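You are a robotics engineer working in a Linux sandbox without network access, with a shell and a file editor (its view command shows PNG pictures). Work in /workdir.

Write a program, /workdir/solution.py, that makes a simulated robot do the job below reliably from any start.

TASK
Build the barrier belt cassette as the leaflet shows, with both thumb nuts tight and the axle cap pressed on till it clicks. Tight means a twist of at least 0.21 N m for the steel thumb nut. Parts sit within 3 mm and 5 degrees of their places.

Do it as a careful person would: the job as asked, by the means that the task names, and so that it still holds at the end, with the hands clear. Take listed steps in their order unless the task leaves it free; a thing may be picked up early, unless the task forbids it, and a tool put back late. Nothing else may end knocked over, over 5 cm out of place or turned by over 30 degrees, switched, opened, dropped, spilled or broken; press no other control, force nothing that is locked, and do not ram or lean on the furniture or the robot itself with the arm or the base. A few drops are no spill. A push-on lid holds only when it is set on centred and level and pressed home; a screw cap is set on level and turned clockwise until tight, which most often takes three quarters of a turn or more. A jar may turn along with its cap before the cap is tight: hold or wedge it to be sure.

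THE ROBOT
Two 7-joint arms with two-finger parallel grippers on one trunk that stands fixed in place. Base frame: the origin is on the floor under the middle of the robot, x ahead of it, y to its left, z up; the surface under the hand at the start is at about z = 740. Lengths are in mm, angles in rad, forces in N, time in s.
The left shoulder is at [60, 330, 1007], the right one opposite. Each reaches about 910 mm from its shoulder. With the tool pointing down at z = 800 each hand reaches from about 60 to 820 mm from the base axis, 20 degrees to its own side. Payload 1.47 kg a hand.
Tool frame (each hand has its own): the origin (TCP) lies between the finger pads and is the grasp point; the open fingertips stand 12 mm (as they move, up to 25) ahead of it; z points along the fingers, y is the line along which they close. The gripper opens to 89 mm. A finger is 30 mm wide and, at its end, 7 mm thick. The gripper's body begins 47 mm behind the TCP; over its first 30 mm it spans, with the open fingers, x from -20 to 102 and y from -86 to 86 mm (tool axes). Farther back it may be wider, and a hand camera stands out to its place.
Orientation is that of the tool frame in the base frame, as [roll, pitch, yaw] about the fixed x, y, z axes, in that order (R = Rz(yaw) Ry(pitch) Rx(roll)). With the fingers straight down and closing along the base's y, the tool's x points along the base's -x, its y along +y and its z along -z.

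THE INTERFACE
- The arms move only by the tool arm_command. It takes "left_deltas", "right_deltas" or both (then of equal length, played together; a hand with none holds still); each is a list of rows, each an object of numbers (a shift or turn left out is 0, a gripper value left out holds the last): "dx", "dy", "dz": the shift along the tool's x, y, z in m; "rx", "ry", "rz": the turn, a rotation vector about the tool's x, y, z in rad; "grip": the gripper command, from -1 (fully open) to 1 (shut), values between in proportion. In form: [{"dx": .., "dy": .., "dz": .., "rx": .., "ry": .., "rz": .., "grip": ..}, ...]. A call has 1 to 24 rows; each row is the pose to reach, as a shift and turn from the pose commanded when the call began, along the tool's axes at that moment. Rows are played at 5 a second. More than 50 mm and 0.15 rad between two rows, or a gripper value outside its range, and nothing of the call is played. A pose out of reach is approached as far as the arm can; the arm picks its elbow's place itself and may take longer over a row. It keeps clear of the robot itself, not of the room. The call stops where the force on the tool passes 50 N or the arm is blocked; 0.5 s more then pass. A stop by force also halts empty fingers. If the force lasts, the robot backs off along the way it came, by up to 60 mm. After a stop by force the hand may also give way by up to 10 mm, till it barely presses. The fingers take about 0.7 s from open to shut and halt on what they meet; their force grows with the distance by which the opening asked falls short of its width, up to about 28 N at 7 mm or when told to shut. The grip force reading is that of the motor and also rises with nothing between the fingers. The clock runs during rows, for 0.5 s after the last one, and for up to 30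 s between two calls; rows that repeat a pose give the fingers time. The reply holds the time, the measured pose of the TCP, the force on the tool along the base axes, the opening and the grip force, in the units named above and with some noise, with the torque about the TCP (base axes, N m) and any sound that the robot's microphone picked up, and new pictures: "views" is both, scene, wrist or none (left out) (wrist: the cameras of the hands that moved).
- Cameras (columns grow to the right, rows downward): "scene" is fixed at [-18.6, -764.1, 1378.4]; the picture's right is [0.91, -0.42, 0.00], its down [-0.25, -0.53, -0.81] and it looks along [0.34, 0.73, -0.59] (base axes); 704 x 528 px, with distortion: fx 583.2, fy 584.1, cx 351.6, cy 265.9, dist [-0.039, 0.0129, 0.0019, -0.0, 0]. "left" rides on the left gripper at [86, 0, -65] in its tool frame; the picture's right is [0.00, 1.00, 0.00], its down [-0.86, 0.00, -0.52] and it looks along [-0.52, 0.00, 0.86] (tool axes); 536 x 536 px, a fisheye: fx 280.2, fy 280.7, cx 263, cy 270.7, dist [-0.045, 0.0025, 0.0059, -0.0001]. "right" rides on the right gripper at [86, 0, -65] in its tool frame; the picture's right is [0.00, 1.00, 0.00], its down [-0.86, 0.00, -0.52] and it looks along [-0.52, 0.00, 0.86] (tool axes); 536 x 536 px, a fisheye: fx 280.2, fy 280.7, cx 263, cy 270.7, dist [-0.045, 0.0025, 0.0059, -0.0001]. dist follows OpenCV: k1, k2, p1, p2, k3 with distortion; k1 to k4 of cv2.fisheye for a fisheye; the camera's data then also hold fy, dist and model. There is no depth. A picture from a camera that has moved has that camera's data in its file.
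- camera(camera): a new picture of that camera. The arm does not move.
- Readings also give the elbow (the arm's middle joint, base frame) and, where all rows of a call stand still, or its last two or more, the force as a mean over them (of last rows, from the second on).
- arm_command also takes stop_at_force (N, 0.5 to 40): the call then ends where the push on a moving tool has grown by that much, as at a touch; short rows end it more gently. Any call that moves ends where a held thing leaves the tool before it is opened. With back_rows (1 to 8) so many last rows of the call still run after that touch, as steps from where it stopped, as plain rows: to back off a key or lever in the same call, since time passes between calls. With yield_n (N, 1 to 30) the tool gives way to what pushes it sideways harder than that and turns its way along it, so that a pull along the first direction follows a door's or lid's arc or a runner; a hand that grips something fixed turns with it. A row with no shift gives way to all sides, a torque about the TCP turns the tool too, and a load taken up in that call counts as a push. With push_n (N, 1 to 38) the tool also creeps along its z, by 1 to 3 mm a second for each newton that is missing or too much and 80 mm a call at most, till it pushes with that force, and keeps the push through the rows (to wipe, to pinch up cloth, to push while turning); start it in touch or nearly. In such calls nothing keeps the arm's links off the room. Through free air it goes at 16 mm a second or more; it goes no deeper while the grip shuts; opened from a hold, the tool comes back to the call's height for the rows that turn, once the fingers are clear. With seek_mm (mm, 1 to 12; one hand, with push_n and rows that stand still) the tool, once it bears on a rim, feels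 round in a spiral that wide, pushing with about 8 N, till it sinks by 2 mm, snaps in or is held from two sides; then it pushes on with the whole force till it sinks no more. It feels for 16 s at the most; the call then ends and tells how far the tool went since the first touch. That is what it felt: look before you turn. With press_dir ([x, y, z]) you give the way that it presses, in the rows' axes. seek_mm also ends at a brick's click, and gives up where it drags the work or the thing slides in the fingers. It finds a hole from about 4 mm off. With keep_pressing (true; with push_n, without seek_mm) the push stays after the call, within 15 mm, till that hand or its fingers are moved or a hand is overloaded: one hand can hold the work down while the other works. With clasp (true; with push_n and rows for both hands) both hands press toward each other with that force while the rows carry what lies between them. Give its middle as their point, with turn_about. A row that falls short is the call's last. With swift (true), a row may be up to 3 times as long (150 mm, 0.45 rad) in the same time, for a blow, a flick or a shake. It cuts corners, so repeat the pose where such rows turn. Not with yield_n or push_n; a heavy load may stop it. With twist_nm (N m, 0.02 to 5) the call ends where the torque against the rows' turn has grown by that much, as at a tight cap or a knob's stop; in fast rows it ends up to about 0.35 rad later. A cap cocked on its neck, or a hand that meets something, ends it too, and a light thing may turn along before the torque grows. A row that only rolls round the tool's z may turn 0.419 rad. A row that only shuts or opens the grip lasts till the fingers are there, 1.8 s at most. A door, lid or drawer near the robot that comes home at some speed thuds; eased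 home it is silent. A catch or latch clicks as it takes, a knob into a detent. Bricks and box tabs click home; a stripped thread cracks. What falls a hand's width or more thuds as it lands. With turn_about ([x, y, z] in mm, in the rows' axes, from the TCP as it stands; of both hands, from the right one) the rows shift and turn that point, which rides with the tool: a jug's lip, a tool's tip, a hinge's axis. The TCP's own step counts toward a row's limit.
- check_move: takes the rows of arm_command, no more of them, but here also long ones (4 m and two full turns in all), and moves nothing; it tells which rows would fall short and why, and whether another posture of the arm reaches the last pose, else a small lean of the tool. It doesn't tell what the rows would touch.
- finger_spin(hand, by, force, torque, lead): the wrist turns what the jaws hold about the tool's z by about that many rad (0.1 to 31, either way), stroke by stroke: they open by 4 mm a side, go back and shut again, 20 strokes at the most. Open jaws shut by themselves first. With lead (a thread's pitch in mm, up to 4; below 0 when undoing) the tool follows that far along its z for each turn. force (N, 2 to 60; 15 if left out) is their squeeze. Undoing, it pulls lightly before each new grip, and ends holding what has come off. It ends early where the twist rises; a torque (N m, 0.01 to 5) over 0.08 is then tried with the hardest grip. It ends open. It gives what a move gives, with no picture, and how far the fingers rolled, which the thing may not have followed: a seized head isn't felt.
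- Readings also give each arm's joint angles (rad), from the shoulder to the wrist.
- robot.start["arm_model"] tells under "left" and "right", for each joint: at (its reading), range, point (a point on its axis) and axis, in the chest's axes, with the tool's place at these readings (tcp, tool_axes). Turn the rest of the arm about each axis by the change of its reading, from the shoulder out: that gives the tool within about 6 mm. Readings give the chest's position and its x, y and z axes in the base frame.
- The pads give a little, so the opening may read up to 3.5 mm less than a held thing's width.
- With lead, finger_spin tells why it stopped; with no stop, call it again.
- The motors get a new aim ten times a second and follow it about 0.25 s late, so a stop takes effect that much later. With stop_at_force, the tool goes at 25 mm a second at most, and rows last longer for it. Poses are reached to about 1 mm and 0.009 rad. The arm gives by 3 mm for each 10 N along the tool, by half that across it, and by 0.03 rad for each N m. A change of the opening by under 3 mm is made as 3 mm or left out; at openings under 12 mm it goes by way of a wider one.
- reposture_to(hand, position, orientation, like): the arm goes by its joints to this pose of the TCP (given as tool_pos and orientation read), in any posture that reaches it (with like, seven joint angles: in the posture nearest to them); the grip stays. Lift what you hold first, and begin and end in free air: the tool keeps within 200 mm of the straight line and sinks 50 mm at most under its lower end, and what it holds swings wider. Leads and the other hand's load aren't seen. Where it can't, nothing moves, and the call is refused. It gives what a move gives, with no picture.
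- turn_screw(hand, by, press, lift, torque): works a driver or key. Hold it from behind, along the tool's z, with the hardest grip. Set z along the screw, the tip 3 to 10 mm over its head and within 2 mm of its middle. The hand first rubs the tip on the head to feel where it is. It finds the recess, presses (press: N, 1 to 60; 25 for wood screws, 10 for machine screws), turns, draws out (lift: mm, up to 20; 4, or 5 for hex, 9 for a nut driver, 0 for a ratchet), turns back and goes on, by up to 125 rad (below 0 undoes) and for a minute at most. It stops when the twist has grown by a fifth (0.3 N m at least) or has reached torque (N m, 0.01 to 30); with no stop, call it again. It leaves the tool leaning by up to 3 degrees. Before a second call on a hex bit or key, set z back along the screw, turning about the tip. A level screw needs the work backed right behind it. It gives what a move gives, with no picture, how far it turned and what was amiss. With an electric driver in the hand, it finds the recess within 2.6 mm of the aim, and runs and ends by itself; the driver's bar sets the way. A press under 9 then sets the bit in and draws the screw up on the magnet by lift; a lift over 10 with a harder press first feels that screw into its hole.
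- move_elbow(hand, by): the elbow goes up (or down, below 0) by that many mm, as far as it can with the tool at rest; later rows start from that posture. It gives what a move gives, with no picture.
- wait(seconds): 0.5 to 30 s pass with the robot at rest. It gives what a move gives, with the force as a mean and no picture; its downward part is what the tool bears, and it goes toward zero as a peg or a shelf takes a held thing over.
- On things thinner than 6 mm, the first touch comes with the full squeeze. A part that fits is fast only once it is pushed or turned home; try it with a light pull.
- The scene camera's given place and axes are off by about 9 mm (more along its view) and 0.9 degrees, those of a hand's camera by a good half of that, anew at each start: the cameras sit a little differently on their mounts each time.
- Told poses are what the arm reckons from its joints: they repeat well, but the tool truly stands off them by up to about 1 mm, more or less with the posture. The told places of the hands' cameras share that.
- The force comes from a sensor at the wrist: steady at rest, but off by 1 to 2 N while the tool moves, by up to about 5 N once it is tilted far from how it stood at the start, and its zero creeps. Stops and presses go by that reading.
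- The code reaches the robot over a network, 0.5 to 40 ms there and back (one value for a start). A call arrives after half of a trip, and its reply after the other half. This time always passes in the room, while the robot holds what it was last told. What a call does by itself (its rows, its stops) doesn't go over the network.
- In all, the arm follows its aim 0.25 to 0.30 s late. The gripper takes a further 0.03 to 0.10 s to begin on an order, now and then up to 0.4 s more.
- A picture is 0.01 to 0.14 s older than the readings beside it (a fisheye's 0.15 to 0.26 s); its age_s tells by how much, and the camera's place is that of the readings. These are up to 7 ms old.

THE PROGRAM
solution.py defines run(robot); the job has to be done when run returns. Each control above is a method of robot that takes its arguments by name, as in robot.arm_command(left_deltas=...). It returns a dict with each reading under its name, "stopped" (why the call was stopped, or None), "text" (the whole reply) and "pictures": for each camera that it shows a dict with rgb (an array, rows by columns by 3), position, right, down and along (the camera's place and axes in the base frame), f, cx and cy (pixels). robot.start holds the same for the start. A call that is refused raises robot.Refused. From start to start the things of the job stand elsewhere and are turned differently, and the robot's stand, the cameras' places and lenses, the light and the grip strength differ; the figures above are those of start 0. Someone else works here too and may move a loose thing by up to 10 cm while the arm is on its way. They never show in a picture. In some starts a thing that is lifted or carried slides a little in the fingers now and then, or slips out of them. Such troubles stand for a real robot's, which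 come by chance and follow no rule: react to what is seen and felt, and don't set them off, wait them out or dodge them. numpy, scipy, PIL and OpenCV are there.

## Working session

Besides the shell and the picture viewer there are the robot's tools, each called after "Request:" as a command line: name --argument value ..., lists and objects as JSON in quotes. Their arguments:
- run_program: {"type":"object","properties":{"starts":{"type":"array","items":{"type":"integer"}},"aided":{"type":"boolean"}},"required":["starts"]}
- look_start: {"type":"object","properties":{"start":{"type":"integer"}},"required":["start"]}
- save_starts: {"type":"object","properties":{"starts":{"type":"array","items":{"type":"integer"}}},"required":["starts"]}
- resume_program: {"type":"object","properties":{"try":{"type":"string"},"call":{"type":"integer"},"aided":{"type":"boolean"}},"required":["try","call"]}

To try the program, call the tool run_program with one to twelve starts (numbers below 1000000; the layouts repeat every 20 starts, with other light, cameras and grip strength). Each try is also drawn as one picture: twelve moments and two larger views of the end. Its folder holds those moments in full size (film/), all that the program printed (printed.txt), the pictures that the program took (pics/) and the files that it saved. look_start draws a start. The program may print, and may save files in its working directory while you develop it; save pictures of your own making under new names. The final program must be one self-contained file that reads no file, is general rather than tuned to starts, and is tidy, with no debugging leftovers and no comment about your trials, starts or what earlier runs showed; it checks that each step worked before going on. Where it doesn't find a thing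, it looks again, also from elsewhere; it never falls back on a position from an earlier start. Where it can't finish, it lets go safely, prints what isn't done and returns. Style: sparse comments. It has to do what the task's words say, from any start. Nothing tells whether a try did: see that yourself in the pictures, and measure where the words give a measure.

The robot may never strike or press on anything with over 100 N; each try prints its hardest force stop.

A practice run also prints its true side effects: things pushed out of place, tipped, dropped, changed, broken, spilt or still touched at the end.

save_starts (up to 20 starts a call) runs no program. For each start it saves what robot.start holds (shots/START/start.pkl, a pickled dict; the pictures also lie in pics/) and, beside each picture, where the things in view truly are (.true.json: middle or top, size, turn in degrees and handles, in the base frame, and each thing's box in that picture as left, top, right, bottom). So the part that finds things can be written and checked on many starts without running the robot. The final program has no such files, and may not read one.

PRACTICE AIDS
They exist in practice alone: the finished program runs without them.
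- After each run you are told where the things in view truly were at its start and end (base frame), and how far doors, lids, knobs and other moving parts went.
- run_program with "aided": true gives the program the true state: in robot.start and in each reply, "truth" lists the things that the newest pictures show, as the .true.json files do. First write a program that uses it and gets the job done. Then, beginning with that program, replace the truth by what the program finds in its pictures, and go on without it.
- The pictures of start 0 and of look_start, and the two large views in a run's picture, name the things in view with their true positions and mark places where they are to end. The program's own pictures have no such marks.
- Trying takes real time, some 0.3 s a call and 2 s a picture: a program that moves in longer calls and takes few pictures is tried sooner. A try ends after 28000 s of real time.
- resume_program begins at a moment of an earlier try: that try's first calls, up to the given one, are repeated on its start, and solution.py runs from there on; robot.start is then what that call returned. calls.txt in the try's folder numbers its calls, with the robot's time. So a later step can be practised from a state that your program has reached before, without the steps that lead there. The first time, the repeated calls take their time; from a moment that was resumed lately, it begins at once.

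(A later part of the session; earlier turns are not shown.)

Request:
run_program --starts '[1,2,3,4,5,6,7,8,9,10]'

```text
start 1: the program ran to its end; ended at 178 s after 118 calls; force stops 0; side effects: none; picture: runs/017_start1/film.png
truly, at the start (base frame, mm): cassette base middle [504.0, 40.0, 809.0], turned -166.0 degrees; nylon bush middle [239.0, -336.0, 747.0], turned 25.0 degrees; nylon bush middle [509.0, -246.0, 747.0], turned -115.0 degrees; spring drum middle [251.0, -124.0, 747.0], turned -134.0 degrees; red belt spool middle [356.0, 46.0, 765.0], turned 117.0 degrees; brake pad middle [308.0, -381.0, 747.0], turned -19.0 degrees; brake pad middle [549.0, -134.0, 747.0], turned -134.0 degrees; corner pillar middle [270.0, 281.0, 799.0], turned -104.0 degrees; corner pillar middle [256.0, 227.0, 799.0], turned -104.0 degrees; corner pillar middle [328.0, 266.0, 799.0], turned -104.0 degrees; corner pillar middle [315.0, 213.0, 799.0], turned -104.0 degrees; belt roller middle [243.0, 174.0, 796.0], turned -104.0 degrees; belt roller middle [301.0, 159.0, 796.0], turned -104.0 degrees; wall panel middle [378.0, -137.0, 798.0], turned 7.0 degrees; wall panel middle [385.0, -187.0, 798.0], turned 7.0 degrees; wall panel middle [391.0, -237.0, 798.0], turned 7.0 degrees
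truly, at the end (base frame, mm): cassette base middle [504.0, 40.0, 809.0], turned -166.0 degrees; nylon bush middle [239.0, -336.0, 747.0], turned 25.0 degrees; nylon bush middle [509.0, -246.0, 747.0], turned -115.0 degrees; spring drum middle [251.0, -124.0, 747.0], turned -134.0 degrees; red belt spool middle [356.0, 46.0, 765.0], turned 117.0 degrees; brake pad middle [479.0, 35.0, 759.0], turned -167.0 degrees; brake pad middle [528.0, 46.0, 759.0], turned 14.0 degrees; corner pillar middle [270.0, 281.0, 799.0], turned -104.0 degrees; corner pillar middle [256.0, 227.0, 799.0], turned -104.0 degrees; corner pillar middle [328.0, 266.0, 799.0], turned -104.0 degrees; corner pillar middle [315.0, 213.0, 799.0], turned -104.0 degrees; belt roller middle [243.0, 174.0, 796.0], turned -104.0 degrees; belt roller middle [301.0, 159.0, 796.0], turned -104.0 degrees; wall panel middle [378.0, -137.0, 798.0], turned 7.0 degrees; wall panel middle [385.0, -187.0, 798.0], turned 7.0 degrees; wall panel middle [391.0, -237.0, 798.0], turned 7.0 degrees

start 2: the program ran to its end; ended at 165 s after 113 calls; force stops 0; side effects: none; picture: runs/017_start2/film.png
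truly, at the start (base frame, mm): cassette base middle [343.0, -160.0, 809.0], turned -63.0 degrees; nylon bush middle [337.0, -546.0, 747.0], turned -72.0 degrees; nylon bush middle [315.0, -468.0, 747.0], turned 20.0 degrees; spring drum middle [271.0, -351.0, 747.0], turned -9.0 degrees; red belt spool middle [498.0, -280.0, 765.0], turned -58.0 degrees; brake pad middle [310.0, -286.0, 747.0], turned -53.0 degrees; brake pad middle [477.0, -195.0, 747.0], turned 93.0 degrees; corner pillar middle [243.0, 101.0, 799.0], turned -94.0 degrees; corner pillar middle [240.0, 46.0, 799.0], turned -94.0 degrees; corner pillar middle [303.0, 97.0, 799.0], turned -94.0 degrees; corner pillar middle [300.0, 42.0, 799.0], turned -94.0 degrees; belt roller middle [236.0, -9.0, 796.0], turned -94.0 degrees; belt roller middle [296.0, -12.0, 796.0], turned -94.0 degrees; wall panel middle [439.0, -443.0, 798.0], turned 14.0 degrees; wall panel middle [450.0, -491.0, 798.0], turned 14.0 degrees; wall panel middle [462.0, -540.0, 798.0], turned 14.0 degrees
truly, at the end (base frame, mm): cassette base middle [343.0, -160.0, 809.0], turned -63.0 degrees; nylon bush middle [337.0, -546.0, 747.0], turned -72.0 degrees; nylon bush middle [315.0, -468.0, 747.0], turned 20.0 degrees; spring drum middle [271.0, -351.0, 747.0], turned -9.0 degrees; red belt spool middle [498.0, -280.0, 765.0], turned -58.0 degrees; brake pad middle [331.0, -138.0, 759.0], turned 117.0 degrees; brake pad middle [353.0, -182.0, 759.0], turned 117.0 degrees; corner pillar middle [243.0, 101.0, 799.0], turned -94.0 degrees; corner pillar middle [240.0, 46.0, 799.0], turned -94.0 degrees; corner pillar middle [303.0, 97.0, 799.0], turned -94.0 degrees; corner pillar middle [300.0, 42.0, 799.0], turned -94.0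 degrees; belt roller middle [236.0, -9.0, 796.0], turned -94.0 degrees; belt roller middle [296.0, -12.0, 796.0], turned -94.0 degrees; wall panel middle [439.0, -443.0, 798.0], turned 14.0 degrees; wall panel middle [450.0, -491.0, 798.0], turned 14.0 degrees; wall panel middle [462.0, -540.0, 798.0], turned 14.0 degrees

start 3: the program ran to its end; ended at 173 s after 120 calls; force stops 0; side effects: bc pad1 is still touched; picture: runs/017_start3/film.png
truly, at the start (base frame, mm): cassette base middle [548.0, 37.0, 809.0], turned -170.0 degrees; nylon bush middle [422.0, -40.0, 747.0], turned -140.0 degrees; nylon bush middle [389.0, 38.0, 747.0], turned -169.0 degrees; spring drum middle [400.0, -194.0, 747.0], turned -57.0 degrees; red belt spool middle [671.0, -239.0, 765.0], turned -174.0 degrees; brake pad middle [380.0, -320.0, 747.0], turned -146.0 degrees; brake pad middle [482.0, -63.0, 747.0], turned -2.0 degrees; corner pillar middle [369.0, 215.0, 799.0], turned -88.0 degrees; corner pillar middle [371.0, 160.0, 799.0], turned -88.0 degrees; corner pillar middle [428.0, 217.0, 799.0], turned -88.0 degrees; corner pillar middle [431.0, 162.0, 799.0], turned -88.0 degrees; belt roller middle [373.0, 105.0, 796.0], turned -88.0 degrees; belt roller middle [433.0, 108.0, 796.0], turned -88.0 degrees; wall panel middle [555.0, -200.0, 798.0], turned 0.0 degrees; wall panel middle [555.0, -250.0, 798.0], turned 0.0 degrees; wall panel middle [555.0, -300.0, 798.0], turned 0.0 degrees
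truly, at the end (base frame, mm): cassette base middle [547.0, 37.0, 809.0], turned -170.0 degrees; nylon bush middle [422.0, -40.0, 747.0], turned -140.0 degrees; nylon bush middle [389.0, 38.0, 747.0], turned -169.0 degrees; spring drum middle [400.0, -194.0, 747.0], turned -57.0 degrees; red belt spool middle [671.0, -239.0, 765.0], turned -174.0 degrees; brake pad middle [523.0, 32.0, 759.0], turned 9.0 degrees; brake pad middle [571.0, 39.0, 913.0], turned 10.0 degrees; corner pillar middle [369.0, 215.0, 799.0], turned -88.0 degrees; corner pillar middle [371.0, 160.0, 799.0], turned -88.0 degrees; corner pillar middle [428.0, 217.0, 799.0], turned -88.0 degrees; corner pillar middle [431.0, 162.0, 799.0], turned -88.0 degrees; belt roller middle [373.0, 105.0, 796.0], turned -88.0 degrees; belt roller middle [433.0, 108.0, 796.0], turned -88.0 degrees; wall panel middle [555.0, -200.0, 798.0], turned 0.0 degrees; wall panel middle [555.0, -250.0, 798.0], turned 0.0 degrees; wall panel middle [555.0, -300.0, 798.0], turned 0.0 degrees
FAILED

start 4: the program ran to its end; ended at 163 s after 116 calls; force stops 0; side effects: none; picture: runs/017_start4/film.png
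truly, at the start (base frame, mm): cassette base middle [356.0, 41.0, 809.0], turned -88.0 degrees; nylon bush middle [471.0, -202.0, 747.0], turned 53.0 degrees; nylon bush middle [551.0, -28.0, 747.0], turned -161.0 degrees; spring drum middle [368.0, -141.0, 747.0], turned -120.0 degrees; red belt spool middle [477.0, 82.0, 765.0], turned 171.0 degrees; brake pad middle [261.0, -138.0, 747.0], turned 16.0 degrees; brake pad middle [212.0, -85.0, 747.0], turned -170.0 degrees; corner pillar middle [260.0, 267.0, 799.0], turned -88.0 degrees; corner pillar middle [261.0, 212.0, 799.0], turned -88.0 degrees; corner pillar middle [320.0, 269.0, 799.0], turned -88.0 degrees; corner pillar middle [321.0, 214.0, 799.0], turned -88.0 degrees; belt roller middle [263.0, 157.0, 796.0], turned -88.0 degrees; belt roller middle [323.0, 159.0, 796.0], turned -88.0 degrees; wall panel middle [353.0, -300.0, 798.0], turned 29.0 degrees; wall panel middle [377.0, -344.0, 798.0], turned 29.0 degrees; wall panel middle [401.0, -387.0, 798.0], turned 29.0 degrees
truly, at the end (base frame, mm): cassette base middle [356.0, 41.0, 809.0], turned -88.0 degrees; nylon bush middle [471.0, -202.0, 747.0], turned 53.0 degrees; nylon bush middle [551.0, -28.0, 747.0], turned -161.0 degrees; spring drum middle [368.0, -141.0, 747.0], turned -120.0 degrees; red belt spool middle [477.0, 82.0, 765.0], turned 171.0 degrees; brake pad middle [261.0, -138.0, 747.0], turned 16.0 degrees; brake pad middle [229.0, -132.0, 747.0], turned -168.0 degrees; corner pillar middle [260.0, 267.0, 799.0], turned -88.0 degrees; corner pillar middle [261.0, 212.0, 799.0], turned -88.0 degrees; corner pillar middle [320.0, 269.0, 799.0], turned -88.0 degrees; corner pillar middle [321.0, 214.0, 799.0], turned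 -88.0 degrees; belt roller middle [263.0, 157.0, 796.0], turned -88.0 degrees; belt roller middle [323.0, 159.0, 796.0], turned -88.0 degrees; wall panel middle [353.0, -300.0, 798.0], turned 29.0 degrees; wall panel middle [377.0, -344.0, 798.0], turned 29.0 degrees; wall panel middle [401.0, -387.0, 798.0], turned 29.0 degrees
FAILED

start 5: the program ran to its end; ended at 175 s after 125 calls; force stops 0; side effects: none; picture: runs/017_start5/film.png
truly, at the start (base frame, mm): cassette base middle [362.0, -212.0, 809.0], turned 83.0 degrees; nylon bush middle [301.0, 9.0, 747.0], turned -150.0 degrees; nylon bush middle [528.0, -132.0, 747.0], turned -76.0 degrees; spring drum middle [570.0, -37.0, 747.0], turned -104.0 degrees; red belt spool middle [442.0, -28.0, 765.0], turned 160.0 degrees; brake pad middle [335.0, -359.0, 747.0], turned -108.0 degrees; brake pad middle [640.0, -294.0, 747.0], turned 15.0 degrees; corner pillar middle [370.0, 252.0, 799.0], turned -82.0 degrees; corner pillar middle [378.0, 198.0, 799.0], turned -82.0 degrees; corner pillar middle [429.0, 261.0, 799.0], turned -82.0 degrees; corner pillar middle [437.0, 206.0, 799.0], turned -82.0 degrees; belt roller middle [386.0, 143.0, 796.0], turned -82.0 degrees; belt roller middle [445.0, 152.0, 796.0], turned -82.0 degrees; wall panel middle [504.0, -252.0, 798.0], turned 12.0 degrees; wall panel middle [515.0, -301.0, 798.0], turned 12.0 degrees; wall panel middle [525.0, -350.0, 798.0], turned 12.0 degrees
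truly, at the end (base frame, mm): cassette base middle [363.0, -213.0, 809.0], turned 83.0 degrees; nylon bush middle [301.0, 9.0, 747.0], turned -150.0 degrees; nylon bush middle [528.0, -132.0, 747.0], turned -76.0 degrees; spring drum middle [570.0, -37.0, 747.0], turned -104.0 degrees; red belt spool middle [442.0, -28.0, 765.0], turned 160.0 degrees; brake pad middle [365.0, -189.0, 759.0], turned -97.0 degrees; brake pad middle [360.0, -237.0, 759.0], turned 83.0 degrees; corner pillar middle [370.0, 252.0, 799.0], turned -82.0 degrees; corner pillar middle [378.0, 198.0, 799.0], turned -82.0 degrees; corner pillar middle [429.0, 261.0, 799.0], turned -82.0 degrees; corner pillar middle [437.0, 206.0, 799.0], turned -82.0 degrees; belt roller middle [386.0, 143.0, 796.0], turned -82.0 degrees; belt roller middle [445.0, 152.0, 796.0], turned -82.0 degrees; wall panel middle [504.0, -252.0, 798.0], turned 12.0 degrees; wall panel middle [515.0, -301.0, 798.0], turned 12.0 degrees; wall panel middle [525.0, -350.0, 798.0], turned 12.0 degrees

start 6: the program ran to its end; ended at 207 s after 155 calls; force stops 0; side effects: none; picture: runs/017_start6/film.png
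truly, at the start (base frame, mm): cassette base middle [302.0, -49.0, 809.0], turned 173.0 degrees; nylon bush middle [518.0, 26.0, 747.0], turned 48.0 degrees; nylon bush middle [607.0, -410.0, 747.0], turned 102.0 degrees; spring drum middle [357.0, -288.0, 747.0], turned -10.0 degrees; red belt spool middle [541.0, -149.0, 765.0], turned 8.0 degrees; brake pad middle [414.0, -86.0, 747.0], turned -106.0 degrees; brake pad middle [422.0, -177.0, 747.0], turned -157.0 degrees; corner pillar middle [261.0, 240.0, 799.0], turned -101.0 degrees; corner pillar middle [250.0, 186.0, 799.0], turned -101.0 degrees; corner pillar middle [320.0, 228.0, 799.0], turned -101.0 degrees; corner pillar middle [309.0, 174.0, 799.0], turned -101.0 degrees; belt roller middle [240.0, 132.0, 796.0], turned -101.0 degrees; belt roller middle [299.0, 120.0, 796.0], turned -101.0 degrees; wall panel middle [455.0, -300.0, 798.0], turned 0.0 degrees; wall panel middle [455.0, -350.0, 798.0], turned 0.0 degrees; wall panel middle [455.0, -400.0, 798.0], turned 0.0 degrees
truly, at the end (base frame, mm): cassette base middle [302.0, -49.0, 809.0], turned 173.0 degrees; nylon bush middle [518.0, 26.0, 747.0], turned 48.0 degrees; nylon bush middle [607.0, -410.0, 747.0], turned 102.0 degrees; spring drum middle [357.0, -288.0, 747.0], turned -10.0 degrees; red belt spool middle [541.0, -149.0, 765.0], turned 8.0 degrees; brake pad middle [327.0, -52.0, 759.0], turned 172.0 degrees; brake pad middle [277.0, -46.0, 759.0], turned 175.0 degrees; corner pillar middle [261.0, 240.0, 799.0], turned -101.0 degrees; corner pillar middle [250.0, 186.0, 799.0], turned -101.0 degrees; corner pillar middle [320.0, 228.0, 799.0], turned -101.0 degrees; corner pillar middle [309.0, 174.0, 799.0], turned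 -101.0 degrees; belt roller middle [240.0, 132.0, 796.0], turned -101.0 degrees; belt roller middle [299.0, 120.0, 796.0], turned -101.0 degrees; wall panel middle [455.0, -300.0, 798.0], turned 0.0 degrees; wall panel middle [455.0, -350.0, 798.0], turned 0.0 degrees; wall panel middle [455.0, -400.0, 798.0], turned 0.0 degrees

start 7: the program ran to its end; ended at 103 s after 75 calls; force stops 0; side effects: bc pad1 is still touched; picture: runs/017_start7/film.png
truly, at the start (base frame, mm): cassette base middle [400.0, 108.0, 809.0], turned 88.0 degrees; nylon bush middle [455.0, -61.0, 747.0], turned 130.0 degrees; nylon bush middle [560.0, 45.0, 747.0], turned -22.0 degrees; spring drum middle [301.0, -126.0, 747.0], turned -105.0 degrees; red belt spool middle [573.0, 137.0, 765.0], turned -130.0 degrees; brake pad middle [521.0, -118.0, 747.0], turned -32.0 degrees; brake pad middle [544.0, -40.0, 747.0], turned 64.0 degrees; corner pillar middle [318.0, 336.0, 799.0], turned -98.0 degrees; corner pillar middle [310.0, 281.0, 799.0], turned -98.0 degrees; corner pillar middle [377.0, 327.0, 799.0], turned -98.0 degrees; corner pillar middle [370.0, 273.0, 799.0], turned -98.0 degrees; belt roller middle [303.0, 227.0, 796.0], turned -98.0 degrees; belt roller middle [362.0, 218.0, 796.0], turned -98.0 degrees; wall panel middle [490.0, -247.0, 798.0], turned 11.0 degrees; wall panel middle [500.0, -296.0, 798.0], turned 11.0 degrees; wall panel middle [510.0, -345.0, 798.0], turned 11.0 degrees
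truly, at the end (base frame, mm): cassette base middle [400.0, 108.0, 809.0], turned 88.0 degrees; nylon bush middle [455.0, -61.0, 747.0], turned 130.0 degrees; nylon bush middle [560.0, 45.0, 747.0], turned -22.0 degrees; spring drum middle [301.0, -126.0, 747.0], turned -105.0 degrees; red belt spool middle [573.0, 137.0, 765.0], turned -130.0 degrees; brake pad middle [521.0, -118.0, 747.0], turned -32.0 degrees; brake pad middle [367.0, 169.0, 913.0], turned 93.0 degrees; corner pillar middle [318.0, 336.0, 799.0], turned -98.0 degrees; corner pillar middle [310.0, 281.0, 799.0], turned -98.0 degrees; corner pillar middle [377.0, 327.0, 799.0], turned -98.0 degrees; corner pillar middle [370.0, 273.0, 799.0], turned -98.0 degrees; belt roller middle [303.0, 227.0, 796.0], turned -98.0 degrees; belt roller middle [362.0, 218.0, 796.0], turned -98.0 degrees; wall panel middle [490.0, -247.0, 798.0], turned 11.0 degrees; wall panel middle [500.0, -296.0, 798.0], turned 11.0 degrees; wall panel middle [510.0, -345.0, 798.0], turned 11.0 degrees
FAILED

start 8: the program ran to its end; ended at 167 s after 115 calls; force stops 0; side effects: none; picture: runs/017_start8/film.png
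truly, at the start (base frame, mm): cassette base middle [498.0, 49.0, 809.0], turned 82.0 degrees; nylon bush middle [364.0, -366.0, 747.0], turned 142.0 degrees; nylon bush middle [619.0, -64.0, 747.0], turned -178.0 degrees; spring drum middle [622.0, 63.0, 747.0], turned -67.0 degrees; red belt spool middle [570.0, -159.0, 765.0], turned 111.0 degrees; brake pad middle [343.0, -15.0, 747.0], turned 159.0 degrees; brake pad middle [405.0, -221.0, 747.0], turned -72.0 degrees; corner pillar middle [406.0, 313.0, 799.0], turned -82.0 degrees; corner pillar middle [413.0, 259.0, 799.0], turned -82.0 degrees; corner pillar middle [465.0, 322.0, 799.0], turned -82.0 degrees; corner pillar middle [473.0, 267.0, 799.0], turned -82.0 degrees; belt roller middle [421.0, 204.0, 796.0], turned -82.0 degrees; belt roller middle [480.0, 213.0, 796.0], turned -82.0 degrees; wall panel middle [556.0, -284.0, 798.0], turned 15.0 degrees; wall panel middle [569.0, -333.0, 798.0], turned 15.0 degrees; wall panel middle [582.0, -381.0, 798.0], turned 15.0 degrees
truly, at the end (base frame, mm): cassette base middle [498.0, 49.0, 809.0], turned 82.0 degrees; nylon bush middle [619.0, -64.0, 747.0], turned -178.0 degrees; spring drum middle [622.0, 63.0, 747.0], turned -67.0 degrees; red belt spool middle [570.0, -159.0, 765.0], turned 111.0 degrees; brake pad middle [502.0, 73.0, 759.0], turned -99.0 degrees; brake pad middle [495.0, 24.0, 759.0], turned -97.0 degrees; corner pillar middle [406.0, 313.0, 799.0], turned -82.0 degrees; corner pillar middle [413.0, 259.0, 799.0], turned -82.0 degrees; corner pillar middle [465.0, 322.0, 799.0], turned -82.0 degrees; corner pillar middle [473.0, 267.0, 799.0], turned -82.0 degrees; belt roller middle [421.0, 204.0, 796.0], turned -82.0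 degrees; belt roller middle [480.0, 213.0, 796.0], turned -82.0 degrees; wall panel middle [556.0, -284.0, 798.0], turned 15.0 degrees; wall panel middle [569.0, -333.0, 798.0], turned 15.0 degrees; wall panel middle [582.0, -381.0, 798.0], turned 15.0 degrees; cassette lid middle [683.0, 290.0, 750.0], turned -85.0 degrees

start 9: the program ran to its end; ended at 188 s after 143 calls; force stops 0; side effects: none; picture: runs/017_start9/film.png
truly, at the start (base frame, mm): cassette base middle [522.0, -113.0, 809.0], turned 88.0 degrees; nylon bush middle [303.0, -447.0, 747.0], turned 52.0 degrees; nylon bush middle [462.0, -580.0, 747.0], turned -142.0 degrees; spring drum middle [297.0, -244.0, 747.0], turned 129.0 degrees; red belt spool middle [408.0, -297.0, 765.0], turned 144.0 degrees; brake pad middle [270.0, 35.0, 747.0], turned -97.0 degrees; brake pad middle [320.0, -44.0, 747.0], turned -124.0 degrees; corner pillar middle [352.0, 233.0, 799.0], turned -94.0 degrees; corner pillar middle [348.0, 178.0, 799.0], turned -94.0 degrees; corner pillar middle [411.0, 229.0, 799.0], turned -94.0 degrees; corner pillar middle [408.0, 174.0, 799.0], turned -94.0 degrees; belt roller middle [344.0, 123.0, 796.0], turned -94.0 degrees; belt roller middle [404.0, 119.0, 796.0], turned -94.0 degrees; wall panel middle [561.0, -253.0, 798.0], turned 3.0 degrees; wall panel middle [563.0, -303.0, 798.0], turned 3.0 degrees; wall panel middle [566.0, -353.0, 798.0], turned 3.0 degrees
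truly, at the end (base frame, mm): cassette base middle [523.0, -114.0, 809.0], turned 88.0 degrees; nylon bush middle [303.0, -447.0, 747.0], turned 52.0 degrees; spring drum middle [297.0, -244.0, 747.0], turned 129.0 degrees; red belt spool middle [408.0, -297.0, 765.0], turned 144.0 degrees; brake pad middle [524.0, -89.0, 759.0], turned -93.0 degrees; brake pad middle [523.0, -139.0, 759.0], turned -92.0 degrees; corner pillar middle [352.0, 233.0, 799.0], turned -94.0 degrees; corner pillar middle [348.0, 178.0, 799.0], turned -94.0 degrees; corner pillar middle [411.0, 229.0, 799.0], turned -94.0 degrees; corner pillar middle [408.0, 174.0, 799.0], turned -94.0 degrees; belt roller middle [344.0, 123.0, 796.0], turned -94.0 degrees; belt roller middle [404.0, 119.0, 796.0], turned -94.0 degrees; wall panel middle [561.0, -253.0, 798.0], turned 3.0 degrees; wall panel middle [563.0, -303.0, 798.0], turned 3.0 degrees; wall panel middle [566.0, -353.0, 798.0], turned 3.0 degrees; cassette lid middle [556.0, 47.0, 750.0], turned -70.0 degrees

start 10: the program ran to its end; ended at 273 s after 239 calls; force stops 24, the hardest at 70 N; side effects: bc pad1 is still touched; picture: runs/017_start10/film.png
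truly, at the start (base frame, mm): cassette base middle [388.0, 0.0, 809.0], turned -89.0 degrees; nylon bush middle [528.0, 57.0, 747.0], turned -3.0 degrees; nylon bush middle [503.0, 3.0, 747.0], turned -75.0 degrees; spring drum middle [251.0, 42.0, 747.0], turned 102.0 degrees; red belt spool middle [523.0, -148.0, 765.0], turned -79.0 degrees; brake pad middle [491.0, -67.0, 747.0], turned -74.0 degrees; brake pad middle [236.0, -286.0, 747.0], turned 31.0 degrees; corner pillar middle [249.0, 249.0, 799.0], turned -76.0 degrees; corner pillar middle [262.0, 196.0, 799.0], turned -76.0 degrees; corner pillar middle [307.0, 264.0, 799.0], turned -76.0 degrees; corner pillar middle [320.0, 211.0, 799.0], turned -76.0 degrees; belt roller middle [276.0, 143.0, 796.0], turned -76.0 degrees; belt roller middle [334.0, 157.0, 796.0], turned -76.0 degrees; wall panel middle [355.0, -310.0, 798.0], turned 23.0 degrees; wall panel middle [374.0, -356.0, 798.0], turned 23.0 degrees; wall panel middle [393.0, -402.0, 798.0], turned 23.0 degrees
truly, at the end (base frame, mm): cassette base middle [388.0, 3.0, 809.0], turned -88.0 degrees; nylon bush middle [528.0, 57.0, 747.0], turned -3.0 degrees; nylon bush middle [503.0, 3.0, 747.0], turned -75.0 degrees; spring drum middle [251.0, 42.0, 747.0], turned 102.0 degrees; red belt spool middle [523.0, -148.0, 765.0], turned -79.0 degrees; brake pad middle [389.0, -22.0, 759.0], turned -88.0 degrees; brake pad middle [386.0, 29.0, 913.0], turned 91.0 degrees; corner pillar middle [249.0, 249.0, 799.0], turned -76.0 degrees; corner pillar middle [262.0, 196.0, 799.0], turned -76.0 degrees; corner pillar middle [307.0, 264.0, 799.0], turned -76.0 degrees; corner pillar middle [320.0, 211.0, 799.0], turned -76.0 degrees; belt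 roller middle [276.0, 143.0, 796.0], turned -76.0 degrees; belt roller middle [334.0, 157.0, 796.0], turned -76.0 degrees; wall panel middle [355.0, -310.0, 798.0], turned 23.0 degrees; wall panel middle [374.0, -356.0, 798.0], turned 23.0 degrees; wall panel middle [393.0, -402.0, 798.0], turned 23.0 degrees
FAILED
```

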